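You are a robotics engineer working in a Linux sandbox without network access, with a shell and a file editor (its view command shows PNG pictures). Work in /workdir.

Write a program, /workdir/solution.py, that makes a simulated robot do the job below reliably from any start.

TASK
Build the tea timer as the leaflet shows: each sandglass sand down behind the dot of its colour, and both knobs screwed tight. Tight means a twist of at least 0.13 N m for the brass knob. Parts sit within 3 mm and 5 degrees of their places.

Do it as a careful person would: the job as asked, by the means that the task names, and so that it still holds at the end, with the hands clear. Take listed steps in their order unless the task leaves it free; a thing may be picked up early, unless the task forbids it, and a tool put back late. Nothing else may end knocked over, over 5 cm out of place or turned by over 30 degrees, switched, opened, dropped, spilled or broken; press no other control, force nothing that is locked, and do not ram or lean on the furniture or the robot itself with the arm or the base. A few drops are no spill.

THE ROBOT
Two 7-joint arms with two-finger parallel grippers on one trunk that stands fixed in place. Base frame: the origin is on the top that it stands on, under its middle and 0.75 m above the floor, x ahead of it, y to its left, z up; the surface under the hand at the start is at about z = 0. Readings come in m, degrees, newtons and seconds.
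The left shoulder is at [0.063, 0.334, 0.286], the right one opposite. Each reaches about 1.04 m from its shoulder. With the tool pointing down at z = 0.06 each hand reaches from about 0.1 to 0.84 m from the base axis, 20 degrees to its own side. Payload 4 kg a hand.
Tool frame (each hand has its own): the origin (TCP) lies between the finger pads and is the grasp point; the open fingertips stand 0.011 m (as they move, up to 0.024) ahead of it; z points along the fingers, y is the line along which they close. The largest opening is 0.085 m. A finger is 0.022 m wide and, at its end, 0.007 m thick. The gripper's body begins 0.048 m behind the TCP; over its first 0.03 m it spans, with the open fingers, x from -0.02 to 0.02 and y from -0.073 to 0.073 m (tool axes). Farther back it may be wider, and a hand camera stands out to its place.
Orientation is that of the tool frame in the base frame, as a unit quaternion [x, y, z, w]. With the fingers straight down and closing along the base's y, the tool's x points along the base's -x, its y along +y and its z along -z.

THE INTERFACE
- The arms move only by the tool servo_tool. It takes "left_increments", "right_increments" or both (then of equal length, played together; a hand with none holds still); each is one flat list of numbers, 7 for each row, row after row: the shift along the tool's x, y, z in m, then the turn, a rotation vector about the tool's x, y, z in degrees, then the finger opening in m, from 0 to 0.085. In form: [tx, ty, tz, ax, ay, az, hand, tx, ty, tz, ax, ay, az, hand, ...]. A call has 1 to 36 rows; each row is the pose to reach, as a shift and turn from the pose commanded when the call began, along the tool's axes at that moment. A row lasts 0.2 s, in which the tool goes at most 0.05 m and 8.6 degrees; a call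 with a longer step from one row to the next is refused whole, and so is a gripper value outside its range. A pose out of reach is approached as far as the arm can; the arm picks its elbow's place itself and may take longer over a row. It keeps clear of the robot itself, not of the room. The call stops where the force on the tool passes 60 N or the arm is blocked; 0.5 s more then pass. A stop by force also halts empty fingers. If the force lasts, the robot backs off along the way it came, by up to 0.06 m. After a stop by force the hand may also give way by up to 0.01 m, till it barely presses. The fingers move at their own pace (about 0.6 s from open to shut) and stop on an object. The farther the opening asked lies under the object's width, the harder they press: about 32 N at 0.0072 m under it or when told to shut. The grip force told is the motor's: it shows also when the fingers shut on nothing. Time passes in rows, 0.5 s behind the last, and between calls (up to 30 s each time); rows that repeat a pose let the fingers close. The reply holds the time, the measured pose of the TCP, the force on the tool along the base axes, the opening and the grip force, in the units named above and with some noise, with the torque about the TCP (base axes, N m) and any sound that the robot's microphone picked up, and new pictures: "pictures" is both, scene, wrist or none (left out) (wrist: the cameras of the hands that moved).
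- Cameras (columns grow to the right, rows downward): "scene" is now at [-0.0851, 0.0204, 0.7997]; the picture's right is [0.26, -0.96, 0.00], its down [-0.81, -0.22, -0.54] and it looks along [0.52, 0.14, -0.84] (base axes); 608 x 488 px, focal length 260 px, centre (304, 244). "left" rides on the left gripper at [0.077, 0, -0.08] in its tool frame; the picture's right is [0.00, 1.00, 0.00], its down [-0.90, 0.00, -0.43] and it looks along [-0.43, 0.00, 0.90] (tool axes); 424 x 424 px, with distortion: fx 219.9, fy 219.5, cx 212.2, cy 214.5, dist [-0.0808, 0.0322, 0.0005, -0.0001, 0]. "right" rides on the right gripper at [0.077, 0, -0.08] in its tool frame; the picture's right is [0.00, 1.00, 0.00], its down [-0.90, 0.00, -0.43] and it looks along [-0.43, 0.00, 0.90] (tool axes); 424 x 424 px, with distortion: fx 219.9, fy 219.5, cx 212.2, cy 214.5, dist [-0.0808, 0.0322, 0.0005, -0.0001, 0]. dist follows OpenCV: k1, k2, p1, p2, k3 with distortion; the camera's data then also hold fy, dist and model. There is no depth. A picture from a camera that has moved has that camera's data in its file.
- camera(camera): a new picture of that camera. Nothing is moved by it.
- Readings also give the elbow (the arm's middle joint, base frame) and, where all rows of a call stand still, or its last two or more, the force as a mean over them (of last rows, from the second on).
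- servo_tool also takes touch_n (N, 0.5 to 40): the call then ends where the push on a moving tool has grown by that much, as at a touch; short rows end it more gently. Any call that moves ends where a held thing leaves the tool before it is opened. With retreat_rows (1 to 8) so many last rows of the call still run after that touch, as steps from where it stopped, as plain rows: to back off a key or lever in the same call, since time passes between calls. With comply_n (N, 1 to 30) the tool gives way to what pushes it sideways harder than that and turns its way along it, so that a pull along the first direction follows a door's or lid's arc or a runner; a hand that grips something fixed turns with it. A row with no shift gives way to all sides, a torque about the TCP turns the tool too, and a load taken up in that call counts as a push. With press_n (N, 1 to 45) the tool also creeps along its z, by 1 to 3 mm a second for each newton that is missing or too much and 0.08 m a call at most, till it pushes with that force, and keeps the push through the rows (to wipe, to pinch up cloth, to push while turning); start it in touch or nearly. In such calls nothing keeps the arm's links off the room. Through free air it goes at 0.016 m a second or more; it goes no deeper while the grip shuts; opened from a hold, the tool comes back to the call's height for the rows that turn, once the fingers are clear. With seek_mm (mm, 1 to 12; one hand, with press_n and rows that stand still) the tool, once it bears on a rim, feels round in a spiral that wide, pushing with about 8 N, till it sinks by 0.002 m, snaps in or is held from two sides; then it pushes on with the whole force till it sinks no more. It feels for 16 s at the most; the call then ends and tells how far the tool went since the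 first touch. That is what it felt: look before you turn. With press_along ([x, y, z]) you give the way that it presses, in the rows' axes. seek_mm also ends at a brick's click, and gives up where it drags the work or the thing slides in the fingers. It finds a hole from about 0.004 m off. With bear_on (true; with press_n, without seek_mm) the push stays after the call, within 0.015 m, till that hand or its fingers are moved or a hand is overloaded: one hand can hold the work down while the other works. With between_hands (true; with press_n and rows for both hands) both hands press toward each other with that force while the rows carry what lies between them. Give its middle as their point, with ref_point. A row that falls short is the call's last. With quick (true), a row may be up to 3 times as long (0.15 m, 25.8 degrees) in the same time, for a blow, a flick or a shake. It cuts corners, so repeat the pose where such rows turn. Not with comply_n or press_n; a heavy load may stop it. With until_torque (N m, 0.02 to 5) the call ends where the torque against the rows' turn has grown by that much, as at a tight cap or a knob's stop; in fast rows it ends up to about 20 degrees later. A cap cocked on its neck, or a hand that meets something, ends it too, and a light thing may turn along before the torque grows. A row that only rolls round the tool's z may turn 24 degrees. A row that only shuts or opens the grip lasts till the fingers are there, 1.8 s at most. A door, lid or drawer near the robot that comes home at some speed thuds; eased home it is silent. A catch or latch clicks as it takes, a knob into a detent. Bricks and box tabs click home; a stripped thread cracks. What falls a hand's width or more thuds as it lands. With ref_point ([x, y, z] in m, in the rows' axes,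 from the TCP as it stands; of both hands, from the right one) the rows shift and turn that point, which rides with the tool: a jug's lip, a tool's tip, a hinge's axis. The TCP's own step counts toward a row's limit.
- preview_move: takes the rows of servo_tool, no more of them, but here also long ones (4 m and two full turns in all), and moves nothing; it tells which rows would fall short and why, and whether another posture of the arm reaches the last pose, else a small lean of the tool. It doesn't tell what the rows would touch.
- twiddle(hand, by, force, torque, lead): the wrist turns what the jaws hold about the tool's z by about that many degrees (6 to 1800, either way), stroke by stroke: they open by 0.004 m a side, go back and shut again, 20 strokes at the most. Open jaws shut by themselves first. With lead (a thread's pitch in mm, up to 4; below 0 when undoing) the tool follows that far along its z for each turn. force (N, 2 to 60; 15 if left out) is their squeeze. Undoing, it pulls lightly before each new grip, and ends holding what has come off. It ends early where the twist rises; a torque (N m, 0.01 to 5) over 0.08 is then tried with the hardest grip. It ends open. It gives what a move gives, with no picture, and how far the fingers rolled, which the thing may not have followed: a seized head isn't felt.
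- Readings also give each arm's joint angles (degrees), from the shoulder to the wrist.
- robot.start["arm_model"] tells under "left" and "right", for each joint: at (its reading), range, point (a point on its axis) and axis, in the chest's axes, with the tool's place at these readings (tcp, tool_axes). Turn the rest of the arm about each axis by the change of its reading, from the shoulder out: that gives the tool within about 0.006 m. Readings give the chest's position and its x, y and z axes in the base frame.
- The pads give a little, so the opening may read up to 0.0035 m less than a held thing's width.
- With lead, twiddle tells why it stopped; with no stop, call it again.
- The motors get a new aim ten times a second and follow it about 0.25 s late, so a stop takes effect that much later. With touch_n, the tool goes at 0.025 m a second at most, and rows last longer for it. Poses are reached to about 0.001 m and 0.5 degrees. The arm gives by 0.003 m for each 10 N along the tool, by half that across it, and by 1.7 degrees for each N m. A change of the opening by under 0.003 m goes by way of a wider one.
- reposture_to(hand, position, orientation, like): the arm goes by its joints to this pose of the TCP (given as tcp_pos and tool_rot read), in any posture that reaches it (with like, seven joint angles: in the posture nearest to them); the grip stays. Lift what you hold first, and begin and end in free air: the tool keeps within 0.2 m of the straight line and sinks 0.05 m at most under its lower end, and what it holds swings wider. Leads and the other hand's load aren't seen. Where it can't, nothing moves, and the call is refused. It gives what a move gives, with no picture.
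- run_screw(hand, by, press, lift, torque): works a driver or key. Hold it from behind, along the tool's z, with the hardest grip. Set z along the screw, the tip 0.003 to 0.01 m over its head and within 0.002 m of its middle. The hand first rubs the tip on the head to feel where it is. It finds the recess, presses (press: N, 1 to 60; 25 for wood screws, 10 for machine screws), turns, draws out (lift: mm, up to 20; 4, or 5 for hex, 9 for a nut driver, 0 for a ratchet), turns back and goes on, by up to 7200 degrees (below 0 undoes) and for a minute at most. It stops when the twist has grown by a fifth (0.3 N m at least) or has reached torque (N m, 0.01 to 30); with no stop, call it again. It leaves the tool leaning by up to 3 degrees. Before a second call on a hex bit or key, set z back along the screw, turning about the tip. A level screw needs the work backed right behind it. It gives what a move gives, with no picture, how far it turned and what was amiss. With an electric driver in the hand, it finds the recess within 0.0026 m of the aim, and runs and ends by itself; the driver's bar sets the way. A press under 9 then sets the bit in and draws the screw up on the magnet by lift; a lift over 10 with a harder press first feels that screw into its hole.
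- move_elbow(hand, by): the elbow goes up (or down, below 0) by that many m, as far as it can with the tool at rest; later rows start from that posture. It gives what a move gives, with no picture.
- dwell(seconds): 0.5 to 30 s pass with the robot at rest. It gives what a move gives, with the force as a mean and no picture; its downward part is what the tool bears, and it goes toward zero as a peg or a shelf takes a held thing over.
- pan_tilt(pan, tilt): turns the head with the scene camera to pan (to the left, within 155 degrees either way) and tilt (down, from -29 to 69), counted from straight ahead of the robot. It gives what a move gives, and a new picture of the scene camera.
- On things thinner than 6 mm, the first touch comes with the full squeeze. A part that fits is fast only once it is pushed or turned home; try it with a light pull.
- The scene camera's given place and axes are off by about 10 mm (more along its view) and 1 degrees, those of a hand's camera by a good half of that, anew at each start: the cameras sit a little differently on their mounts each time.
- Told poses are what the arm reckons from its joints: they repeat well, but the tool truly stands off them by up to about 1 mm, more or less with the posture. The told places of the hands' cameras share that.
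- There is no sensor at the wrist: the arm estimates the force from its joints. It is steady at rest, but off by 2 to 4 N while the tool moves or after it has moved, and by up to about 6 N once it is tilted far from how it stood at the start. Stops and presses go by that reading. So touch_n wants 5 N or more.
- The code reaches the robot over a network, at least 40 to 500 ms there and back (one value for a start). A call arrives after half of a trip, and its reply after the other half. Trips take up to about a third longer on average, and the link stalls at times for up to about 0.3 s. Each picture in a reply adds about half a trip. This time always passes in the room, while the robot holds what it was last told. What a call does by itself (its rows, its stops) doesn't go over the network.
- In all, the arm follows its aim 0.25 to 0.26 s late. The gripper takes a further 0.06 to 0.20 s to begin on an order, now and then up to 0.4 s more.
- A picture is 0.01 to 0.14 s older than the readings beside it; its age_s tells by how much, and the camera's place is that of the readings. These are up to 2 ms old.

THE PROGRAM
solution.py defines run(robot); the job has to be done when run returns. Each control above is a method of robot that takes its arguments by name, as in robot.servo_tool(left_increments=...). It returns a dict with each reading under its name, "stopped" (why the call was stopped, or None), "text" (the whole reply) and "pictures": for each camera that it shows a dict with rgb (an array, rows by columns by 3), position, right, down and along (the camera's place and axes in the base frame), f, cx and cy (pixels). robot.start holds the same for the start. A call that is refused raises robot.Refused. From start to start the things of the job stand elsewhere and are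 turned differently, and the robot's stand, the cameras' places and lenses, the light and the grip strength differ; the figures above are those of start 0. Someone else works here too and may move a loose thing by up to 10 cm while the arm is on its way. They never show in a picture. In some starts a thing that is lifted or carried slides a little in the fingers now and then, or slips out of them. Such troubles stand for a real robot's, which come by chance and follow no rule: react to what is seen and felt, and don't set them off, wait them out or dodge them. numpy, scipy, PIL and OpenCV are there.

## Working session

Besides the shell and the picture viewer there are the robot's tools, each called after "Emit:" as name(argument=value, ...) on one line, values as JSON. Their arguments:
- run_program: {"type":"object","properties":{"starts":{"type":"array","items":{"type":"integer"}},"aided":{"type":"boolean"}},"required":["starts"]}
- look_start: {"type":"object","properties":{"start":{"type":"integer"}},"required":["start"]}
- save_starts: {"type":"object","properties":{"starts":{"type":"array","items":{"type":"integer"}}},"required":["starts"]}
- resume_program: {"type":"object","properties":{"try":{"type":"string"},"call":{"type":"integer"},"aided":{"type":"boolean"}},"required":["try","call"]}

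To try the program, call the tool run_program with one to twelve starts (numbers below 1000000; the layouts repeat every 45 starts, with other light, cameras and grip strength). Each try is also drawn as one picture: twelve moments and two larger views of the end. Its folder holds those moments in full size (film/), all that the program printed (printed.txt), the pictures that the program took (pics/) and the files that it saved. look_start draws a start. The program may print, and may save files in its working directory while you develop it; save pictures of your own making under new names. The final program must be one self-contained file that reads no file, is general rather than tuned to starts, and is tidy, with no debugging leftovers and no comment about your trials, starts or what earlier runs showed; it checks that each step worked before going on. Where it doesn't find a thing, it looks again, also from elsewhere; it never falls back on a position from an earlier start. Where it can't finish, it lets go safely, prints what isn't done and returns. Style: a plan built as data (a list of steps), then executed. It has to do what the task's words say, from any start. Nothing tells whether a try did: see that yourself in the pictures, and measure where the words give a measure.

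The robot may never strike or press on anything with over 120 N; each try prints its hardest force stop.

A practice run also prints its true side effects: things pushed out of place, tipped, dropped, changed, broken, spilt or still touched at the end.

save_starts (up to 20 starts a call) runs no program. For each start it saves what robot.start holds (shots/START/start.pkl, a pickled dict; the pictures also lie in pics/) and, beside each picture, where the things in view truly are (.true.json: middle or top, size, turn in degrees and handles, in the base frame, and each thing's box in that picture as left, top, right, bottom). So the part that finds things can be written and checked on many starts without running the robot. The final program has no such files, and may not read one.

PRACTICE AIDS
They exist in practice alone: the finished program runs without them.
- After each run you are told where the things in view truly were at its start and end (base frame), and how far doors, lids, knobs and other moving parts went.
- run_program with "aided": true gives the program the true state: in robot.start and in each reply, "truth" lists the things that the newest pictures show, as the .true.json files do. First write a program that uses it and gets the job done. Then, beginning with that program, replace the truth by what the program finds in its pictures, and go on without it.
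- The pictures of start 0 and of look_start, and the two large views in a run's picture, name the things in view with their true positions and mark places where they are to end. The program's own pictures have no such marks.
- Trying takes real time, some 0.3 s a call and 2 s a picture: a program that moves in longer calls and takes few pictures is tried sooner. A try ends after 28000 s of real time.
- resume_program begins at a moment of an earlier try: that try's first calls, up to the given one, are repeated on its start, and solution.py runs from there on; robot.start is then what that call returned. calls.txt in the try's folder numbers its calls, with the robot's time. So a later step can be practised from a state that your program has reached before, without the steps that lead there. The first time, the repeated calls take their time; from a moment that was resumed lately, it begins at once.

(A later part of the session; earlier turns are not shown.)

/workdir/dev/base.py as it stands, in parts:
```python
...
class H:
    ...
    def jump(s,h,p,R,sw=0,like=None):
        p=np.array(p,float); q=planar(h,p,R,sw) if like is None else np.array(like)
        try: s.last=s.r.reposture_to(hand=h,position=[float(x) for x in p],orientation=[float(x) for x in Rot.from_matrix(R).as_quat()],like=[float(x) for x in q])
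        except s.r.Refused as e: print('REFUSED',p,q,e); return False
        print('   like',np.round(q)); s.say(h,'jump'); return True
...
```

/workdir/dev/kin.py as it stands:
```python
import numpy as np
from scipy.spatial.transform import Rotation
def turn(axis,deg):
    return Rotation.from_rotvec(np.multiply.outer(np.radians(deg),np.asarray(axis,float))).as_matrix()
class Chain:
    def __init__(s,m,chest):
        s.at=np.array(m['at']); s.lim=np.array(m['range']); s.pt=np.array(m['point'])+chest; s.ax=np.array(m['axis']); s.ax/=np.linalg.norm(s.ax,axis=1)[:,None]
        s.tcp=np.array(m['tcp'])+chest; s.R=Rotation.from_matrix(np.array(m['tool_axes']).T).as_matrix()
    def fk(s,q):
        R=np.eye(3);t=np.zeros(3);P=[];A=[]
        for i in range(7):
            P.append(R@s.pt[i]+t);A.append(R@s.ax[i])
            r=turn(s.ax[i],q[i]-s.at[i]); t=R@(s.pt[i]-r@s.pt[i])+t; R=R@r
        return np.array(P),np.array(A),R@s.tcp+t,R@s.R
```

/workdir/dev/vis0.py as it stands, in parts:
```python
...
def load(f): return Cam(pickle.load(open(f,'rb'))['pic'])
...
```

View /workdir/v/a.png

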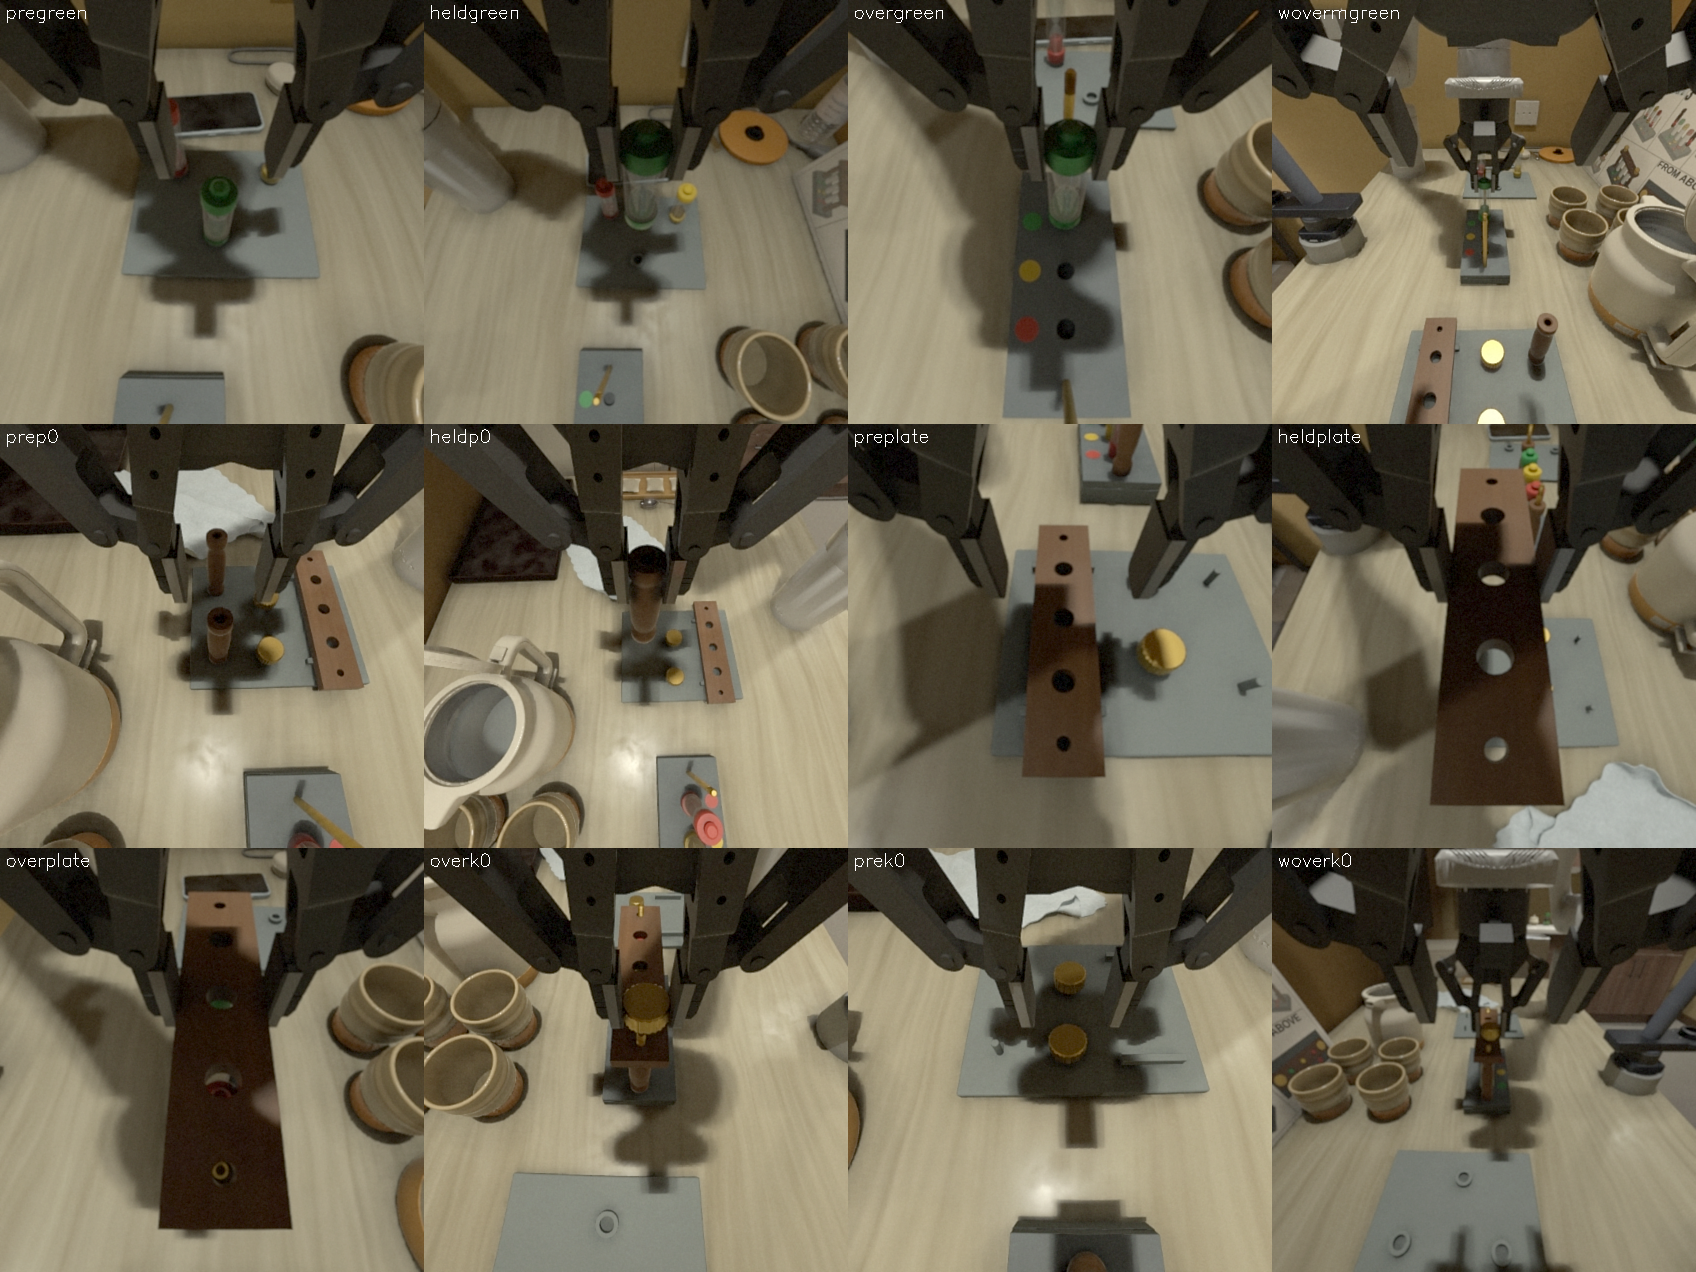

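```bash
cd /workdir/dev && cat > m4.py <<'E'
from kin import *
import pickle
np.set_printoptions(precision=4,suppress=True,linewidth=200)
for s in (0,23):
  d=pickle.load(open(f'/workdir/shots/{s}/start.pkl','rb'))
  for h in('left','right'):
    c=Chain(d['arm_model'][h],np.array(d['chest position']))
    P,A,p,R=c.fk(np.zeros(7)); print(s,h,d[h+'_joint angles'],c.lim.tolist()); 
    if s==0 or h=='left': print(np.c_[P,A],p,R.ravel())
print(d.keys(), d['pictures']['left'].keys())
Z=[]
for s in range(45):
  d=pickle.load(open(f'/workdir/shots/{s}/start.pkl','rb'))
  print(s,np.round(d['left_joint angles']),np.round(d['left_tcp_pos'],2),np.round(d['right_joint angles']),np.round(d['right_tcp_pos'],2)) if s%4==3 else 0
  Z.append([Chain(d['arm_model'][h],np.array(d['chest position'])).fk(np.zeros(7))[2] for h in('left','right')])
print(np.std(Z,0),np.ptp(Z,axis=0))
E
python m4.py; sed -n 1,200p ../runs/008_start29/solution.py | tail -75
```

```text
0 left [37.1, 32.5, 66.8, 88.2, -30.1, 79.4, -147.9] [[-175.0, 175.0], [-126.0, 126.0], [-175.0, 175.0], [2.0, 145.0], [-175.0, 175.0], [-117.0, 117.0], [-175.0, 175.0]]
[[ 0.0599  0.3299  0.1575  0.      0.     -1.    ]
 [ 0.0599  0.3353  0.2858  0.0001  1.      0.    ]
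 [ 0.0599  0.3417  0.4962  0.0001  0.      1.    ]
 [ 0.0598  0.3353  0.7066  0.0001  1.     -0.    ]
 [ 0.0598  0.329   0.915  -0.      0.      1.    ]
 [ 0.0598  0.3288  1.021   0.0001  1.     -0.    ]
 [ 0.0598  0.3286  1.1885 -0.0001  0.      1.    ]] [0.0598 0.3286 1.3305] [-1.     -0.0001 -0.0001  0.0001 -1.      0.     -0.0001  0.      1.    ]
0 right [35.6, 17.6, -7.2, 95.8, 2.4, 66.9, 136.6] [[-175.0, 175.0], [-126.0, 126.0], [-175.0, 175.0], [2.0, 145.0], [-175.0, 175.0], [-117.0, 117.0], [-175.0, 175.0]]
[[ 0.0599 -0.3301  0.1575  0.      0.      1.    ]
 [ 0.0599 -0.3355  0.2858  0.      1.      0.    ]
 [ 0.0599 -0.3419  0.4962 -0.     -0.     -1.    ]
 [ 0.0598 -0.3355  0.7066 -0.      1.     -0.    ]
 [ 0.0598 -0.3291  0.9151  0.     -0.     -1.    ]
 [ 0.0598 -0.3289  1.021   0.      1.     -0.    ]
 [ 0.0598 -0.3287  1.1885 -0.0001 -0.0001 -1.    ]] [ 0.0599 -0.3287  1.3305] [-1.     -0.0001  0.0001  0.0001 -1.      0.0001  0.0001  0.0001  1.    ]
23 left [-108.7, -42.2, -68.5, 97.0, -39.3, 98.8, -140.5] [[-175.0, 175.0], [-126.0, 126.0], [-175.0, 175.0], [2.0, 145.0], [-175.0, 175.0], [-117.0, 117.0], [-175.0, 175.0]]
[[ 0.0599  0.3299  0.1573  0.      0.     -1.    ]
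 [ 0.0599  0.3353  0.2856 -0.      1.      0.    ]
 [ 0.0599  0.3416  0.496  -0.0001 -0.0001  1.    ]
 [ 0.0599  0.3353  0.7064 -0.      1.      0.    ]
 [ 0.0598  0.3289  0.9147 -0.0002 -0.0001  1.    ]
 [ 0.0598  0.3287  1.0206 -0.      1.      0.0001]
 [ 0.0598  0.3285  1.188  -0.0003 -0.0001  1.    ]] [0.0598 0.3285 1.3301] [-1.     -0.     -0.0003  0.     -1.     -0.0001 -0.0003 -0.0001  1.    ]
23 right [2.5, 21.7, -37.5, 83.6, 13.3, 79.2, 139.5] [[-175.0, 175.0], [-126.0, 126.0], [-175.0, 175.0], [2.0, 145.0], [-175.0, 175.0], [-117.0, 117.0], [-175.0, 175.0]]
dict_keys(['stopped', 'text', 'time_s', 'left_tcp_pos', 'left_tool_rot', 'left_ft_force', 'left_wrist_torque', 'left_opening', 'left_grip_force', 'left_joint angles', 'left_elbow', 'right_tcp_pos', 'right_tool_rot', 'right_ft_force', 'right_wrist_torque', 'right_opening', 'right_grip_force', 'right_joint angles', 'right_elbow', 'chest position', 'chest axes', 'head pan, tilt', 'pictures', 'arm_model']) dict_keys(['position', 'right', 'down', 'along', 'f', 'cx', 'cy', 'fy', 'dist', 'model', 'age_s', 'rgb'])
3 [  28.   31.   63.   81.  -27.   84. -146.] [0.52 0.41 0.3 ] [ 46.  20.   1.  79.  -0.  81. 135.] [ 0.38 -0.01  0.33]
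7 [ -5.  10. -29.  89.   5.  82. 156.] [0.41 0.21 0.35] [ -3.  19. -38.  91.  12.  74. 143.] [ 0.43 -0.16  0.29]
11 [ -5.  14. -35.  87.   8.  81. 149.] [0.42 0.18 0.34] [-20.  35. -54.  81.  28.  78. 146.] [ 0.53 -0.24  0.26]
15 [-12.  21. -50.  90.  16.  77. 140.] [0.43 0.16 0.3 ] [ -1.  21. -41.  83.  14.  82. 140.] [ 0.44 -0.14  0.33]
19 [-40.  26. -70.  86.  24.  85. 150.] [0.46 0.29 0.33] [  5.  23. -34.  90.  14.  71. 139.] [ 0.44 -0.12  0.26]
23 [-109.  -42.  -68.   97.  -39.   99. -140.] [0.39 0.25 0.33] [  2.  22. -38.  84.  13.  79. 140.] [ 0.44 -0.12  0.31]
27 [  3.  14. -26.  86.   6.  81. 151.] [0.43 0.17 0.34] [ -9.  18. -45.  86.  13.  81. 144.] [ 0.43 -0.17  0.33]
31 [ -6.  14. -32.  97.   8.  71. 152.] [0.42 0.2  0.28] [-22.  20. -63.  84.  18.  86. 139.] [ 0.42 -0.18  0.36]
35 [-44.  34. -77.  97.  34.  77. 140.] [0.45 0.3  0.26] [ 23.  11. -19.  86.   4.  83. 138.] [ 0.36 -0.09  0.35]
39 [ 12.  36. -30.  65.  18.  83. 140.] [0.54 0.08 0.28] [-51.  44. -93. 101.  45.  84. 131.] [ 0.43 -0.33  0.25]
43 [ 15.  24. -26.  81.  10.  77. 139.] [0.45 0.08 0.29] [-31.  22. -72.  88.  21.  85. 138.] [ 0.41 -0.2   0.35]
[[0.0001 0.0001 0.0001]
 [0.0002 0.0001 0.0001]] [[0.0006 0.0006 0.0006]
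 [0.0009 0.0006 0.0005]]
def run(robot):
    h=H(robot)
    T=robot.start['truth']
    def get(n): return [np.array(t['centre']) for t in T if t['name']==n]
    F=np.array([0.295,0,0.0])
    def txt(): print('   TXT',[l for l in h.last['text'].split('\n') if not l.startswith(('left_','right_','chest','head','time'))])
    def truth(hand,name):
        h.snap(hand,name); print('   TRUTH',[(t['name'],t['centre'],t['yaw'],t['tilt']) for t in h.truth if any(k in t['name'] for k in('glass','pillar','plate','knob','foot')) and 'board' not in t['name']])
    def press(hand,**kw):
        h.last=robot.servo_tool(**{hand+'_increments':[0,0,0,0,0,0,h.open[hand]]*4},**kw); h.say(hand,'press'); txt()
    h.jump('right',[0.3,-0.3,0.3],rz(-90)@DOWN)
    RL=rz(90)@DOWN
    h.jump('left',[0.33,0.2,0.3],RL)
    WATCH=([0.3,-0.06,0.24],rz(90)@ry(-55)@DOWN)
    for i,(n,y) in enumerate((('green',0.04),('yellow',0.0),('red',-0.04))):
        c=get(n+' sandglass')[0]
        h.move('left',[c[0],c[1],0.25],RL,op=0.045); h.move('left',[c[0],c[1],0.15]); h.snap('left',f'pre{n}')
        h.move('left',[c[0],c[1],c[2]+0.046]);h.move('left',[c[0],c[1],c[2]+0.046],op=0.015,hold=4)
        h.move('left',[c[0],c[1],0.27]); h.snap('left',f'held{n}')
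        if i==0:
            h.move('left',[0.3,0.1,0.27]); h.jump('right',[0.3,0.02,0.27],rz(90)@ry(-65)@DOWN@rz(0)); h.snap('right','showglass')
            h.jump('right',[0.3,-0.2,0.27],rz(90)@ry(-30)@DOWN)
        h.move('left',F+[0,y,0.25]); h.move('left',F+[0,y,0.125]); h.snap('left',f'over{n}'); h.snap('right',f'woverm{n}')
        h.move('left',F+[0,y,0.10],touch_n=5,step=0.002); txt(); truth('left',f'touch{n}')
        press('left',press_n=8,seek_mm=4); truth('left',f'in{n}')
        p=h.pose('left')[0]
        if i==0:
            for d in([0.005,0,0],[-0.005,0,0]):
                h.move('left',p+[0,0,0.001]+d,step=0.001); truth('left','x')
            h.move('left',p)
        h.move('left',p,op=0.035,hold=4); h.move('left',p+[0,0,0.13]); truth('left',f'done{n}')
    h.jump('left',[0.3,0.2,0.27],rz(-90)@ry(-30)@DOWN)
    RR=rz(-90)@DOWN
    h.jump('right',[0.33,-0.2,0.3],RR)
    for i,(c,y) in enumerate(zip(get('turned pillar'),(0.072,-0.072))):
        h.move('right',[c[0],c[1],0.25],RR,op=0.04); h.move('right',[c[0],c[1],0.15]); h.snap('right',f'prep{i}')
        h.move('right',[c[0],c[1],0.09]);h.move('right',[c[0],c[1],0.09],op=0.01,hold=4)
        h.move('right',[c[0],c[1],0.27]); h.snap('right',f'heldp{i}')
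        if i==0:
            h.move('right',[0.3,-0.06,0.27]); h.jump('left',[0.3,0.02,0.27],rz(-90)@ry(-65)@DOWN); h.snap('left','showpillar')
            h.jump('left',[0.3,0.25,0.27],rz(-90)@ry(-30)@DOWN)
        h.move('right',F+[0,y,0.27]); h.move('right',F+[0,y,0.222]); h.snap('right',f'overp{i}'); h.snap('left',f'woverp{i}')
        h.move('right',F+[0,y,0.20],touch_n=5,step=0.002); txt()
        if h.last['stopped']: press('right',press_n=8,seek_mm=4)
        p=h.pose('right')[0]
        h.move('right',[p[0],p[1],0.09],touch_n=6,step=0.005); txt(); truth('right',f'inp{i}')
        p=h.pose('right')[0]
        h.move('right',p,op=0.03,hold=4); h.move('right',p+[0,0,0.13]); truth('right',f'donep{i}')
    h.jump('right',[0.38,-0.38,0.35],RR)
    t=[t for t in T if 'plate' in t['name']][0]; c=np.array(t['centre']); RP=rz(t['yaw']+180)@DOWN
    h.jump('left',[0.3,0.0,0.3],RL); h.move('left',[c[0],c[1],0.2],RP,op=0.06); h.move('left',[c[0],c[1],0.08]); h.snap('left','preplate')
    h.move('left',[c[0],c[1],0.036]);h.move('left',[c[0],c[1],0.036],op=0.03,hold=4); h.move('left',[c[0],c[1],0.2]); truth('left','heldplate')
    h.move('left',F+[0,0,0.2],RL); h.move('left',F+[0,0,0.155]); truth('left','overplate')
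    h.move('left',F+[0,0,0.115],touch_n=5,step=0.002); txt(); truth('left','touchplate')
    press('left',press_n=8,seek_mm=4); truth('left','inplate')
    p=h.pose('left')[0]
    h.move('left',p,op=0.055,hold=4); h.move('left',p+[0,0,0.1]); truth('left','doneplate')
    h.jump('left',[0.3,0.25,0.27],rz(-90)@ry(-30)@DOWN)
    h.jump('right',[0.33,-0.2,0.3],RR)
    for i,(c,y) in enumerate(zip(get('brass knob'),(0.072,-0.072))):
        h.move('right',[c[0],c[1],0.2],RR,op=0.04); h.move('right',[c[0],c[1],0.08]); h.snap('right',f'prek{i}')
        h.move('right',[c[0],c[1],0.038]);h.move('right',[c[0],c[1],0.038],op=0.015,hold=4)
        h.move('right',[c[0],c[1],0.24]); h.snap('right',f'heldk{i}')
        if i==0:
            h.move('right',[0.3,-0.06,0.24]); h.jump('left',[0.3,0.01,0.29],rz(-90)@ry(-65)@DOWN); h.snap('left','showknob')
            h.jump('left',[0.3,0.25,0.27],rz(-90)@ry(-30)@DOWN)
        h.move('right',F+[0,y,0.24]); h.move('right',F+[0,y,0.17]); h.snap('right',f'overk{i}'); h.snap('left',f'woverk{i}')
        h.move('right',F+[0,y,0.14],touch_n=5,step=0.002); txt(); truth('right',f'touchk{i}')
        press('right',press_n=8,seek_mm=4); truth('right',f'ink{i}')
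        for k in range(3):
            h.last=robot.twiddle(hand='right',by=720,force=15,torque=0.18,lead=1.0); h.say('right','twiddle'); txt(); truth('right',f'tw{i}{k}')
            if h.last['stopped']: break
        p=h.pose('right')[0]
        h.move('right',p,op=0.04,hold=4); h.move('right',p+[0,0,0.1]); truth('right',f'donek{i}')
        h.move('right',p+[0,0,0.1],RR)
```

```bash
mkdir -p /workdir/src && cd /workdir/src && df -h /workdir | tail -1 && ls ../runs/008_start29/pics | head -5
cat > 00_head.py <<'E'
"""Builds the tea timer of the leaflet: sandglasses, pillars, top plate, knobs.

The job is the list PLAN at the end of this file. Every part is found with the hand
cameras, picked with a grasp that also suits its place, measured in the fingers, lowered
by touch and looked at again. Lengths are in metres and angles in degrees unless a table
says otherwise; a pose is a 4 x 4 matrix in the base frame.
"""
import itertools
from collections import namedtuple
from dataclasses import dataclass, field

import cv2
import numpy as np
from scipy import ndimage
from scipy.sparse.csgraph import dijkstra
from scipy.spatial.transform import Rotation

MM = 1e-3
X, Y, Z = np.eye(3)
HANDS = ("left", "right")


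class Trouble(Exception):
    """A step did not work out as planned."""


E
cat > 10_geometry.py <<'E'
# ---------------------------------------------------------------- geometry

def shift(offset):
    offset = np.asarray(offset, float)
    pose = np.tile(np.eye(4), offset.shape[:-1] + (1, 1))
    pose[..., :3, 3] = offset
    return pose


def spin(vector):
    """Poses that turn by rotation vectors (radians)."""
    vector = np.asarray(vector, float)
    pose = shift(np.zeros_like(vector))
    matrices = Rotation.from_rotvec(vector.reshape(-1, 3)).as_matrix()
    pose[..., :3, :3] = matrices.reshape(vector.shape + (3,))
    return pose


def turn(axis, degrees):
    return spin(np.radians(degrees)[..., None] * axis)


def rotation_vector(pose):
    matrices = pose[..., :3, :3]
    return Rotation.from_matrix(matrices.reshape(-1, 3, 3)).as_rotvec().reshape(matrices.shape[:-1])


def nudge(six):
    """A small shift and turn, given as six numbers."""
    return shift(six[..., :3]) @ spin(six[..., 3:])


def carry(pose, points):
    return points @ np.swapaxes(pose[..., :3, :3], -1, -2) + pose[..., None, :3, 3]


def length(vector):
    return np.linalg.norm(vector, axis=-1)


def unit(vector):
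    return vector / np.maximum(length(vector), 1e-12)[..., None]


def angle(first, second):
    return np.degrees(np.arccos(np.clip(np.sum(unit(first) * unit(second), -1), -1, 1)))


def along(point, axis):
    """Poses at the points with z along the axes, and x pointing upward where it can."""
    axis = unit(np.asarray(axis, float))
    side = unit(np.cross(axis, np.where(np.abs(axis[..., 2:]) > 0.95, X, Z)))
    pose = shift(point + 0 * axis)
    pose[..., :3, :3] = np.stack([np.cross(side, axis), side, axis], -1)
    return pose


def between(start, end, count):
    """Even steps from one pose to another, the first left out."""
    step = np.linalg.inv(start) @ end
    six = np.r_[step[:3, 3], rotation_vector(step)]
    return start @ nudge(np.arange(1, count + 1)[:, None] / count * six)


# A box of half sizes `half`, widened by `radius` round its z and by `pad` all over.
Solid = namedtuple("Solid", "pose half radius pad", defaults=(0.0, 0.0))


def box(low, high, frame=np.eye(4)):
    low, high = np.array(low), np.array(high)
    return Solid(frame @ shift((low + high) / 2), (high - low) / 2)


def drum(frame, radius, low, high):
    return Solid(frame @ shift(Z * (low + high) / 2), Z * (high - low) / 2, radius)


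def capsule(start, end, radius):
    start, end = np.array(start), np.array(end)
    return Solid(along((start + end) / 2, end - start), Z * length(end - start) / 2, 0.0, radius)


def distance(points, solids):
    """How far each point is from the nearest of the solids."""
    flat = points.reshape(-1, 3).T.astype(np.float32)
    nearest = np.full(flat.shape[1], 9.0, np.float32)
    for solid in solids:
        pose = solid.pose.astype(np.float32)
        x, y, z = np.abs(pose[:3, :3].T @ (flat - pose[:3, 3:])) - np.float32(solid.half)[:, None]
        flank = _outside(x, y) - np.float32(solid.radius)
        np.minimum(nearest, _outside(flank, z) - np.float32(solid.pad), out=nearest)
    return nearest.reshape(points.shape[:-1])


def _outside(a, b):
    return np.sqrt(np.maximum(a, 0) ** 2 + np.maximum(b, 0) ** 2) + np.minimum(np.maximum(a, b), 0)


E
cat > 20_arm.py <<'E'
# ---------------------------------------------------------------- the arms

# Balls (mm) that cover a finger, mirrored in x: x, out from the pad, back from the tip, radius.
FINGER_BALLS = np.array([
    (11, 0, 0, 0), (11, 7, 0, 0), (11, 13.5, 7, 0), (7.5, 3.5, 3.5, 3.5), (2, 3.5, 3.5, 3.5),
    (5, 7, 13, 7), (5, 7, 24, 7), (5, 8, 35, 8), (8, 13, 45, 12), (7, 21, 52, 12)]) * MM
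# Balls (mm) that cover the gripper's body and its camera: x, y, z in the tool frame, radius.
BODY_BALLS = np.array([
    (0, 0, -68, 20), (0, 22, -68, 20), (0, -22, -68, 20), (0, 0, -105, 43), (0, 0, -135, 44),
    (0, 0, -170, 47), (0, 0, -215, 50), (0, 0, -260, 52), (-42, 0, -108, 28), (55, 0, -110, 26),
    (82, 0, -103, 31), (60, 22, -162, 33), (60, -22, -162, 33)]) * MM
KNUCKLE = np.array([7, 57, -78, 15]) * MM
JOINT_MARGIN = 11.0
SWIVELS = np.arange(-90, 91, 15)


def fingertip(opening):
    """How far the fingertips stand ahead of the TCP: the fingers swing on links."""
    return np.sqrt(0.05715 ** 2 - (opening / 2 - 0.0049) ** 2) - 0.032


def hand_balls(opening):
    finger = FINGER_BALLS * (1, 1, -1, 1) + (0, opening / 2, fingertip(opening), 0)
    finger = np.vstack([finger, (finger[-1] + KNUCKLE) / 2, KNUCKLE])
    mirrored = [finger * (x, y, 1, 1) for x in (1, -1) for y in (1, -1)]
    return np.vstack(mirrored + [BODY_BALLS])


def ball_clearance(poses, balls, solids):
    """The least gap between the solids and the balls that ride on each pose."""
    return (distance(carry(poses, balls[:, :3]), solids) - balls[:, 3]).min(-1)


class Arm:
    """Kinematics and bulk of one arm, from the robot's own model of it."""

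    def __init__(self, name, start):
        model = start["arm_model"][name]
        chest = shift(start["chest position"])
        chest[:3, :3] = np.array(start["chest axes"]).T
        self.at = np.array(model["at"])
        self.low, self.high = np.array(model["range"]).T
        self.points = carry(chest, np.array(model["point"]))
        self.axes = unit(np.array(model["axis"]) @ chest[:3, :3].T)
        self.twists = np.zeros((7, 4, 4))
        self.twists[:, :3, :3] = np.cross(np.eye(3), self.axes[:, None])
        self.twists[:, :3, 3] = np.cross(self.points, self.axes)
        tool = Rotation.from_matrix(np.array(model["tool_axes"]).T).as_rotvec()
        self.tool = chest @ shift(model["tcp"]) @ spin(tool)
        points, axes, tool = self.frames(np.zeros(7))
        self.signs = np.sign(axes.sum(1))
        self.shoulder = np.r_[points[0, :2], points[1, 2]]
        self.upper, self.fore, self.hand = np.diff([*points[1::2, 2], tool[2, 3]])

    def frames(self, joints):
        """The joints' points and axes, and the tool's pose."""
        change = np.radians(joints - self.at)[..., None, None]
        steps = np.eye(4) + np.sin(change) * self.twists + (1 - np.cos(change)) * (self.twists @ self.twists)
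        total, points, axes = np.eye(4), [], []
        for i in range(7):
            total = total @ steps[..., i, :, :]
            points.append(total[..., :3, :3] @ self.points[i] + total[..., :3, 3])
            axes.append(total[..., :3, :3] @ self.axes[i])
        return np.stack(points, -2), np.stack(axes, -2), total @ self.tool

    def postures(self, poses):
        """Rough joint angles for each pose, for all swivels of the elbow, and how awkward they are."""
        poses = poses[..., None, :, :]
        reach = poses[..., :3, 3] - self.hand * poses[..., :3, 2] - self.shoulder
        span, line = length(reach)[..., None], unit(reach)
        up = unit(Z - line * line[..., 2:])
        swivel = np.radians(SWIVELS)[:, None]
        foot = (self.upper ** 2 - self.fore ** 2 + span ** 2) / (2 * span)
        rise = np.sqrt(np.maximum(self.upper ** 2 - foot ** 2, 0))
        elbow = foot * line + rise * (up * np.cos(swivel) + np.cross(line, up) * np.sin(swivel))
        found = []
        for shoulder_side, wrist_side in itertools.product((1, -1), repeat=2):
            frame, joints = np.eye(4), []
            for link, side in ((elbow, shoulder_side), (reach - elbow, 1), (poses[..., :3, 2], wrist_side)):
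                x, y, z = np.moveaxis((unit(link)[..., None, :] @ frame[..., :3, :3])[..., 0, :], -1, 0)
                joints += [np.degrees(np.arctan2(side * y, side * x)), side * np.degrees(np.arccos(z.clip(-1, 1)))]
                frame = frame @ turn(Z, joints[-2]) @ turn(Y, joints[-1])
            rest = np.swapaxes(frame[..., :3, :3], -1, -2) @ poses[..., :3, :3]
            joints.append(np.degrees(np.arctan2(-rest[..., 1, 0], -rest[..., 0, 0])))
            found.append(np.stack(joints, -1) * self.signs)
        joints = np.concatenate(found, -2)
        awkward = np.tile((SWIVELS / 60) ** 2, 4) + np.sum((joints[..., [2, 4]] / 150) ** 2, -1)
        return joints, awkward + self.strain(joints)

    def strain(self, joints):
        """A cost that grows toward the joints' ends and is endless close to them."""
        room = np.minimum(joints - self.low, self.high - joints).min(-1)
        return np.where(room > JOINT_MARGIN, np.maximum(1 - room / 35, 0) ** 2 * 3, np.inf)

    def follow(self, joints, poses, rounds=2):
        """The joint angles along a row of poses, moving the joints as little as the servo does."""
        track = []
        for pose in poses:
            for _ in range(rounds):
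                points, axes, tool = self.frames(joints)
                jacobian = np.concatenate([np.cross(axes, tool[..., None, :3, 3] - points), axes], -1)
                error = np.concatenate([pose[:3, 3] - tool[..., :3, 3],
                                        rotation_vector(pose @ np.linalg.inv(tool))], -1)
                gram = np.swapaxes(jacobian, -1, -2) @ jacobian + 1e-5 * np.eye(6)
                joints = joints + np.degrees(jacobian @ np.linalg.solve(gram, error[..., None]))[..., 0]
            track.append(joints)
        return np.stack(track, -2)

    def clearance(self, joints, balls, solids):
        """The least gap that the hand's balls and the links keep from the solids and the upper arm."""
        points, _, tool = self.frames(joints)
        shoulder, elbow, wrist = (points[..., i:i + 1, :] for i in (1, 3, 5))
        upper = shoulder + (elbow - shoulder) * np.array([[0.4], [0.6], [0.8], [1.0]])
        fore = elbow + (wrist - elbow) * np.array([[0.25], [0.5], [0.75], [1.0]])
        radii = np.array([65, 65, 70, 80, 65, 60, 60, 70]) * MM
        links = (distance(np.concatenate([upper, fore], -2), solids) - radii).min(-1)
        bulk = balls[balls[:, 3] > 0.01]
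        own = length(carry(tool, bulk[:, :3])[..., None, :] - upper[..., None, :, :]) - bulk[:, 3:] - radii[:4]
        return np.minimum.reduce([links, own.min((-1, -2)), ball_clearance(tool, balls, solids)])

    def solids(self, joints):
        """The arm as an obstacle to the other one."""
        points, _, tool = self.frames(joints)
        palm, camera, mount = carry(tool, np.array([(0, 0, -0.05), (0.07, 0, -0.11), (0.05, 0, -0.17)]))
        return [capsule(points[1], points[3], 0.075), capsule(points[3], points[5], 0.065),
                capsule(points[5], palm, 0.06), capsule(camera, mount, 0.055),
                box((-0.03, -0.08, -0.1), (0.03, 0.08, 0.03), tool)]


E
cat > ../build.py <<'E'
#!/usr/bin/env python
"""build.py [extra files...]: concatenates src/*.py (and dev extras) into solution.py"""
import glob,sys,os
os.chdir(os.path.dirname(os.path.abspath(__file__)))
lib=''.join(open(f).read() for f in sorted(glob.glob('src/*.py'))).rstrip()+'\n'
open('dev/lib.py','w').write(lib)
open('solution.py','w').write(lib+''.join('\n\n'+open(f).read() for f in sys.argv[1:]))
print(len(lib.splitlines()),'lines')
E
cd .. && python build.py && cd dev && cat > t1.py <<'E'
from lib import *
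import pickle,time
np.set_printoptions(precision=3,suppress=True,linewidth=200)
d=pickle.load(open('/workdir/shots/0/start.pkl','rb'))
for h in HANDS:
    a=Arm(h,d); q=np.array(d[h+'_joint angles']); T=a.frames(q)[2]; print(a.signs,a.shoulder,a.upper,a.fore,a.hand,T[:3,3],d[h+'_tcp_pos'])
    J,c=a.postures(T); ok=np.isfinite(c); print(ok.sum(), J[np.argmin(c)], np.abs(a.frames(J[ok])[2]-T).max())
    t=time.time(); K=a.follow(J[ok],[T],4)[:,0]; print(np.abs(a.frames(K)[2]-T).max(), np.abs(K-J[ok]).max(),time.time()-t)
    t=time.time(); a.postures(np.tile(T,(300,1,1))); print(time.time()-t)
    t=time.time(); print(a.clearance(np.tile(q,(1000,1)),hand_balls(0.04),[box((-1,-1,-1),(1,1,0))]*20)[0],time.time()-t)
print(fingertip(0.085),fingertip(0.04),fingertip(0.02))
E
python t1.py
```

```text
/dev/vda        252G  1.6G   80G   2% /
000_left.json
000_left.png
000_right.json
000_right.png
000_scene.json
251 lines
[-1.  1.  1.  1.  1.  1.  1.] [0.06  0.33  0.286] 0.4207971753632632 0.3144146143568257 0.3094999777391718 [0.514 0.357 0.267] [0.5142, 0.3568, 0.2671]
32 [  31.656   30.432   56.31    86.657  -25.599   76.756 -153.035] 0.021296790923568343
3.3084646133829665e-14 3.107631354966628 0.0014541149139404297
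0.02876114845275879
0.19570511113293354 0.03372907638549805
[ 1.  1. -1.  1. -1.  1. -1.] [ 0.06  -0.33   0.286] 0.4208177627396659 0.3143966081701486 0.30950093803169887 [ 0.371 -0.058  0.254] [0.3715, -0.0585, 0.2536]
20 [ 41.201  17.285   0.     96.      0.042  66.871 138.791] 0.017896009464539397
3.624878175401136e-14 3.387484603963742 0.004928112030029297
0.01821756362915039
0.20410053096070152 0.02464127540588379
0.011039081077550902 0.023119075645369816 0.02492198608622155
```

```bash
cd /workdir/src && cat > 50_rig.py <<'E'
# ---------------------------------------------------------------- moving

CAMERA_AIM = along(np.array([0.077, 0, -0.08]), (-0.26, 0, 0.97))  # the clear part of a hand's picture
WIDE_OPEN = 0.085
TRAVEL_GAP = 0.015
NOTHING = np.zeros((0, 4))

# A way to a pose: its cost, and the joint angles at the pose and at the end of each of its spokes.
Reach = namedtuple("Reach", "cost joints ends")


def other(hand):
    return HANDS[1 - HANDS.index(hand)]


class Rig:
    """The robot's controls, with moves that keep clear of what `scenery` returns."""

    def __init__(self, robot, scenery):
        self.robot, self.state, self.scenery = robot, robot.start, scenery
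        self.arms = {hand: Arm(hand, robot.start) for hand in HANDS}
        self.opening = {hand: WIDE_OPEN for hand in HANDS}
        self.load = {hand: NOTHING for hand in HANDS}
        self.random = np.random.default_rng(0)
        head = np.array(robot.start["pictures"]["scene"]["position"])
        self.stand = [drum(np.eye(4), 0.065, 0, 0.08), box((-0.06, -0.04, 0.06), (0.095, 0.04, 0.12)),
                      capsule((0.005, 0, 0.1), head, 0.035), capsule(head, head + 0.1 * Z, 0.12)]
        self.stand += [capsule(arm.shoulder * (1, 1, 0), arm.shoulder, 0.055) for arm in self.arms.values()]

    def pose(self, hand):
        turned = Rotation.from_quat(self.state[hand + "_tool_rot"]).as_rotvec()
        return shift(self.state[hand + "_tcp_pos"]) @ spin(turned)

    def joints(self, hand):
        return np.array(self.state[hand + "_joint angles"])

    def balls(self, hand):
        return np.vstack([hand_balls(self.state[hand + "_opening"]), self.load[hand]])

    def obstacles(self, hand):
        return self.stand + self.scenery() + self.arms[other(hand)].solids(self.joints(other(hand)))

    def call(self, control, **arguments):
        """Runs a control and tells why it stopped early, if it did."""
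        self.state = getattr(self.robot, control)(**arguments)
        return self.state["stopped"]

    def rows(self, hand, steps, **options):
        rows = np.c_[steps[:, :3, 3], np.degrees(rotation_vector(steps)), np.full(len(steps), self.opening[hand])]
        return self.call("servo_tool", **{hand + "_increments": rows.ravel().tolist()}, **options)

    def slide(self, hand, goal, stride=0.02, **options):
        """Moves the tool in a straight line, `stride` per row."""
        while True:
            step = np.linalg.inv(self.pose(hand)) @ goal
            count = int(max(length(step[:3, 3]) / stride, np.degrees(length(rotation_vector(step))) / 8)) + 1
            stopped = self.rows(hand, between(np.eye(4), step, count)[:36], **options)
            if stopped or count <= 36:
                return stopped

    def hold_still(self, hand, **options):
        return self.rows(hand, np.tile(np.eye(4), (4, 1, 1)), **options)

    def grip(self, hand, opening):
        if opening != self.opening[hand]:
            self.opening[hand] = opening
            self.hold_still(hand)
        return self.state[hand + "_opening"]

    def reach(self, hand, pose, spokes, balls, solids, gap=0.0):
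        """The best posture for a pose from which the servo can also follow each row of poses in `spokes`."""
        arm = self.arms[hand]
        joints, cost = arm.postures(pose)
        cost = cost + np.abs(joints - self.joints(hand)).max(-1) / 300
        best = [i for i in np.argsort(cost)[:10] if np.isfinite(cost[i])]
        if not best:
            return None
        tracks = [arm.follow(joints[best], [pose], 4)]
        tracks += [arm.follow(tracks[0][:, 0], spoke) for spoke in spokes]
        every = np.concatenate(tracks, 1)
        error = np.abs(arm.frames(every)[2] - np.concatenate([[pose], *spokes])).max((1, 2, 3))
        room = arm.clearance(every, balls, solids).min(-1)
        cost = cost[best] + arm.strain(every).max(-1) + 2 * np.maximum(1 - (room - gap) / 0.01, 0) ** 2
        cost[(room < gap) | (error > 0.002)] = np.inf
        i = np.argmin(cost)
        return Reach(cost[i], tracks[0][i, 0], [track[i, -1] for track in tracks[1:]]) if cost[i] < np.inf else None

    def route(self, hand, goal):
        """Stops in joint space that lead to the goal, by a roadmap that is checked as needed."""
        arm, start = self.arms[hand], self.joints(hand)
        balls, solids = self.balls(hand), self.obstacles(hand)
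        stops = [start, goal]
        for joints in (start, goal):
            rise = shift(np.arange(1, 9)[:, None] * 0.03 * Z) @ arm.frames(joints)[2]
            stops += list(arm.follow(joints, rise)[1::2])
        stops, checked = np.array(stops), {}
        for _ in range(6):
            gaps = np.minimum(arm.clearance(stops, balls, solids) - 0.001, TRAVEL_GAP)
            usable = (gaps >= TRAVEL_GAP) & np.isfinite(arm.strain(stops))
            usable[:2] = True
            weights = (np.abs(stops[:, None] - stops).max(-1) + 20) * np.outer(usable, usable)
            while True:
                for (i, j), free in checked.items():
                    weights[i, j] *= free
                before = dijkstra(weights, indices=0, return_predecessors=True)[1]
                path = [1]
                while before[path[0]] >= 0:
                    path.insert(0, before[path[0]])
                if path[0] != 0:
                    break
                for i, j in zip(path, path[1:]):
                    if (i, j) not in checked:
                        line = np.linspace(stops[i], stops[j], int(np.abs(stops[i] - stops[j]).max() / 1.5) + 2)
                        checked[i, j] = arm.clearance(line, balls, solids).min() >= min(gaps[i], gaps[j])
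                if all(checked[leg] for leg in zip(path, path[1:])):
                    return stops[path]
            pairs = self.random.choice(stops[usable], (2, 25))
            blend = pairs[0] + self.random.random((25, 1)) * (pairs[1] - pairs[0])
            stops = np.vstack([stops, blend + self.random.normal(0, 20, (25, 7))])
        raise Trouble(f"the {hand} arm has no free way")

    def travel(self, hand, goal):
        """Takes the arm to the joint angles through free air."""
        stops = self.route(hand, goal)
        for start, end in zip(stops, stops[1:]):
            self._swing(hand, start, end)

    def _swing(self, hand, start, end):
        """One leg in joint space, halved as long as the tool would stray far from a straight line."""
        tools = self.arms[hand].frames(np.linspace(start, end, 11))[2]
        track = tools[:, :3, 3]
        line = np.linspace(track[0], track[-1], 11)
        if length(track - line).max() > 0.12 or track[:, 2].min() < line[:, 2].min() - 0.03:
            self._swing(hand, start, (start + end) / 2)
            self._swing(hand, (start + end) / 2, end)
        elif np.abs(end - start).max() > 0.2:
            quaternion = Rotation.from_matrix(tools[-1, :3, :3]).as_quat()
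            stopped = self.call("reposture_to", hand=hand, position=track[-1].tolist(),
                                orientation=quaternion.tolist(), like=end.tolist())
            if stopped:
                raise Trouble(f"the {hand} arm was stopped: {stopped}")

    def viewpoint(self, hand, target, reach, taken=(), slants=(20, 35, 50)):
        """Joint angles for a clear view of the target, from another side than the directions taken."""
        rays = np.array([(turn(Z, bearing) @ turn(Y, 180 - slant))[:3, 2]
                         for bearing in range(0, 360, 30) for slant in slants])
        solids, balls = self.obstacles(hand), self.balls(hand)
        sight = target - rays[:, None] * np.linspace(0.05, reach, 12)[:, None]
        cost = 3.0 * (distance(sight, solids).min(-1) < 0.008)
        for ray in taken:
            cost += 6 * np.exp(-(angle(rays, ray) / 32) ** 2)
        poses = along(target - reach * rays, rays)[:, None] @ turn(Z, np.arange(0, 360, 45)) @ np.linalg.inv(CAMERA_AIM)
        joints, awkward = self.arms[hand].postures(poses)
        cost = cost[:, None] + (awkward + np.abs(joints - self.joints(hand)).max(-1) / 80).min(-1)
        cost[ball_clearance(poses, balls, solids) < 0.025] = np.inf
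        for i in np.argsort(cost.ravel())[:min(np.isfinite(cost).sum(), 40)]:
            found = self.reach(hand, poses.reshape(-1, 4, 4)[i], [], balls, solids, 0.02)
            if found:
                return found.joints
        return None

    def park(self, hand):
        """Takes the hand high up in front of its own shoulder, out of the other's way."""
        arm = self.arms[hand]
        pose = shift((0.42, 0.9 * arm.shoulder[1], 0.46)) @ turn(Y, 150) @ turn(Z, 180)
        if length(self.pose(hand)[:3, 3] - pose[:3, 3]) > 0.02:
            found = self.reach(hand, pose, [], self.balls(hand), self.obstacles(hand))
            if not found:
                raise Trouble(f"the {hand} hand has no place to wait")
            self.travel(hand, found.joints)


E
cd .. && python build.py && cd dev && cat > truth.py <<'E'
import json,pickle,numpy as np
def things(s): return json.load(open(f'/workdir/shots/{s%45}/pics/000_scene.true.json'))['things']
def foot(s):
    l=[t for t in things(s) if 'leaflet' in t['name']][0]; return np.array([l['centre'][0]-0.387,l['centre'][1]-0.155,0])
if __name__=='__main__':
    seen={}
    for s in range(45):
        F=foot(s); 
        import glob
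        for f in glob.glob(f'/workdir/shots/{s}/pics/*.true.json'):
          for t in json.load(open(f))['things']:
            if not any(k in t['name'] for k in('sandglass','pillar','plate','knob')) or 'board' in t['name']:
                if 'board' in t['name']: continue
                seen.setdefault((t['name'],tuple(np.round(np.array(t['centre'])-F,2)+0),tuple(t.get('size',())),t.get('yaw')),set()).add(s)
        print(s,np.round(F[:2],3),end='; ')
    print()
    for k,v in sorted(seen.items(),key=lambda kv:kv[0][0]): print(k[0],[float(x) for x in k[1]],k[2],k[3],len(v))
E
python truth.py | cut -c1-1500 | head -50
```

```text
423 lines
0 [0.245 0.05 ]; Traceback (most recent call last):
  File "/workdir/dev/truth.py", line 8, in <module>
    F=foot(s);
  File "/workdir/dev/truth.py", line 4, in foot
    l=[t for t in things(s) if 'leaflet' in t['name']][0]; return np.array([l['centre'][0]-0.387,l['centre'][1]-0.155,0])
      ~~~~~~~~~~~~~~~~~~~~~~~~~~~~~~~~~~~~~~~~~~~~~~~~^^^
IndexError: list index out of range
```

```bash
cd /workdir/dev && cat > truth.py <<'E'
import json,pickle,numpy as np,glob
def things(s): return [t for f in sorted(glob.glob(f'/workdir/shots/{s%45}/pics/*.true.json')) for t in json.load(open(f))['things']]
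def foot(s):
    for n,o in(('electric kettle',(0.216,-0.14)),('tea timer leaflet',(0.387,0.155)),('water bottle',(0.405,0.473))):
        for t in things(s):
            if t['name']==n: return np.array([t['centre'][0]-o[0],t['centre'][1]-o[1],0])
if __name__=='__main__':
    seen={}
    for s in range(45):
        F=foot(s); print(s,np.round(F[:2],3),end='; ')
        for t in things(s):
            if not any(k in t['name'] for k in('sandglass','pillar','plate','knob','board')):
                seen.setdefault((t['name'],tuple(np.round(np.array(t['centre'])-F,2)+0),tuple(t.get('size',())),t.get('yaw')),set()).add(s)
    print()
    for k,v in sorted(seen.items(),key=lambda kv:kv[0][0]): print(k[0],[float(x) for x in k[1]],k[2],k[3],len(v))
E
python truth.py | cut -c1-1500 | head -50
```

```text
0 [0.245 0.05 ]; 1 [0.295 0.05 ]; 2 [0.295 0.   ]; 3 [0.245 0.05 ]; 4 [0.295 0.1  ]; 5 [0.295 0.   ]; 6 [0.245 0.1  ]; 7 [0.245 0.   ]; 8 [0.295 0.1  ]; 9 [ 0.295 -0.05 ]; 10 [0.295 0.   ]; 11 [0.245 0.   ]; 12 [0.245 0.   ]; 13 [ 0.295 -0.05 ]; 14 [0.295 0.   ]; 15 [0.295 0.   ]; 16 [0.295 0.   ]; 17 [ 0.245 -0.1  ]; 18 [0.295 0.05 ]; 19 [0.295 0.   ]; 20 [0.245 0.1  ]; 21 [0.295 0.   ]; 22 [0.245 0.   ]; 23 [0.245 0.   ]; Traceback (most recent call last):
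  File "/workdir/dev/truth.py", line 10, in <module>
    F=foot(s); print(s,np.round(F[:2],3),end='; ')
                                ~^^^^
TypeError: 'NoneType' object is not subscriptable
```

```bash
cd /workdir/dev && python - <<'E'
from truth import *
import re
s=open('truth.py').read()
s=s.replace("""            if t['name']==n: return np.array([t['centre'][0]-o[0],t['centre'][1]-o[1],0])
""","""            if t['name']==n: return np.array([t['centre'][0]-o[0],t['centre'][1]-o[1],0])
    for t in things(s):
        if t['name']=='stoneware cup':
            for fx in(0.245,0.295):
                for fy in(-0.1,-0.05,0,0.05,0.1):
                    for ox in(0.174,0.275):
                        for oy in(-0.013,0.075):
                            if np.hypot(t['centre'][0]-fx-ox,t['centre'][1]-fy-oy)<0.004: return np.array([fx,fy,0])
    print('??',s,[(t['name'],t['centre']) for t in things(s)][8:]); return np.zeros(3)
""")
open('truth.py','w').write(s)
E
python truth.py | cut -c1-1500 | head -50
```

```text
0 [0.245 0.05 ]; 1 [0.295 0.05 ]; 2 [0.295 0.   ]; 3 [0.245 0.05 ]; 4 [0.295 0.1  ]; 5 [0.295 0.   ]; 6 [0.245 0.1  ]; 7 [0.245 0.   ]; 8 [0.295 0.1  ]; 9 [ 0.295 -0.05 ]; 10 [0.295 0.   ]; 11 [0.245 0.   ]; 12 [0.245 0.   ]; 13 [ 0.295 -0.05 ]; 14 [0.295 0.   ]; 15 [0.295 0.   ]; 16 [0.295 0.   ]; 17 [ 0.245 -0.1  ]; 18 [0.295 0.05 ]; 19 [0.295 0.   ]; 20 [0.245 0.1  ]; 21 [0.295 0.   ]; 22 [0.245 0.   ]; 23 [0.245 0.   ]; ?? 24 [('kettle lid', [0.506, -0.072, 0.207]), ('kettle lid button', [0.502, -0.095, 0.148]), ('earbud case lid', [0.432, 0.546, 0.02]), ('bottle cap', [0.7, 0.573, 0.174]), ('earbud case', [0.432, 0.546, 0.007]), ('lipstick', [0.475, 0.553, 0.006]), ('kettle base', [0.562, 0.555, 0.015]), ('kettle cord', [0.494, 0.615, 0.004]), ('red sandglass',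 [0.317, 0.375, 0.057]), ('green sandglass', [0.373, 0.208, 0.012]), ('yellow sandglass', [0.398, 0.387, 0.056]), ('turned pillar', [0.377, -0.102, 0.05]), ('turned pillar', [0.373, -0.187, 0.05]), ('walnut top plate', [0.257, -0.141, 0.022]), ('brass knob', [0.324, -0.03, 0.01]), ('brass knob', [0.316, -0.212, 0.018]), ('kettle lid', [0.506, -0.072, 0.207]), ('kettle lid button', [0.502, -0.095, 0.148]), ('earbud case lid', [0.432, 0.546, 0.02]), ('bottle cap', [0.7, 0.573, 0.174]), ('earbud case', [0.432, 0.546, 0.007]), ('lipstick', [0.475, 0.553, 0.006]), ('kettle base', [0.562, 0.555, 0.015]), ('kettle cord', [0.494, 0.615, 0.004]), ('red sandglass', [0.317, 0.375, 0.057]), ('green sandglass', [0.373, 0.208, 0
24 [0. 0.]; 25 [ 0.295 -0.1  ]; 26 [0.295 0.   ]; 27 [0.295 0.   ]; 28 [0.295 0.   ]; 29 [0.295 0.   ]; 30 [0.295 0.1  ]; 31 [0.295 0.   ]; 32 [0.245 0.05 ]; 33 [0.245 0.   ]; 34 [0.295 0.05 ]; 35 [0.297 0.051]; 36 [0.295 0.   ]; 37 [ 0.245 -0.05 ]; 38 [0.295 0.   ]; 39 [ 0.295 -0.1  ]; 40 [ 0.245 -0.05 ]; 41 [0.295 0.   ]; 42 [ 0.295 -0.05 ]; 43 [ 0.295 -0.05 ]; 44 [ 0.245 -0.1  ]; 
bottle cap [0.4, 0.47, 0.17] (0.031, 0.031, 0.014) -52.0 8
bottle cap [0.7, 0.57, 0.17] (0.031, 0.031, 0.014) -52.0 1
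earbud case [0.43, 0.55, 0.01] (0.062, 0.046, 0.014) -66.0 1
earbud case [0.14, 0.45, 0.01] (0.062, 0.046, 0.014) -66.0 2
earbud case lid [0.14, 0.45, 0.02] () None 10
earbud case lid [0.43, 0.55, 0.02] () None 1
earbud case lid [0.13, 0.44, 0.02] () None 1
electric kettle [0.22, -0.14, 0.07] (0.172, 0.124, 0.147) -99.0 41
kettle base [0.27, 0.45, 0.02] (0.138, 0.138, 0.029) -90.0 1
kettle base [0.27, 0.46, 0.02] (0.138, 0.138, 0.029) -90.0 3
kettle base [0.56, 0.56, 0.02] (0.138, 0.138, 0.029) -90.0 1
kettle cord [0.49, 0.62, 0.0] () None 1
kettle lid [0.21, -0.17, 0.21] () None 44
kettle lid [0.51, -0.07, 0.21] () None 1
kettle lid button [0.21, -0.2, 0.15] () None 38
kettle lid button [0.5, -0.1, 0.15] () None 1
kettle lid button [0.2, -0.2, 0.15] () None 1
kettle lid button [0.21, -0.19, 0.15] () None 1
kettle plug [0.39, 0.42, 0.01] (0.035, 0.023, 0.067) -120.0 2
kettle switch [0.21, -0.2, 0.02] () None 28
lipstick [0.18, 0.45, 0.01] (0.074, 0.015, 0.011) -74.0 4
lipstick [0.48, 0.55, 0.01] (0.074, 0.015, 0.011) -74.0 1
mobile phone [0.02, 0.38, 0.0] (0.076, 0.156, 0.01) -84.0 3
slate timer foot [0.0, 0.0, 0.06] (0.18, 0.08, 0.131) -90.0 6
stoneware cup [0.17, -0.01, 0.04] (0.075, 0.077, 0.071) 111.0 34
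stoneware cup [0.27, -0.01, 0.04] (0.075, 0.077, 0.071) -23.0 23
stoneware cup [0.17, 0.07, 0.04] (0.075, 0.077, 0.071) 44.0 16
stoneware cup [0.17, 0.08, 0.04] (0.075, 0.077, 0.071) 44.0 19
stoneware cup [0.28, 0.08, 0.04] (0.075, 0.077, 0.071) -90.0 17
tea timer leaflet [0.39, 0.15, 0.15] (0.42, 0.126, 0.293) -90.0 11
tea timer leaflet [0.39, 0.16, 0.15] (0.42, 0.126, 0.293) -90.0 22
water bottle [0.4, 0.47, 0.09] (0.058, 0.058, 0.178) -52.0 4
```

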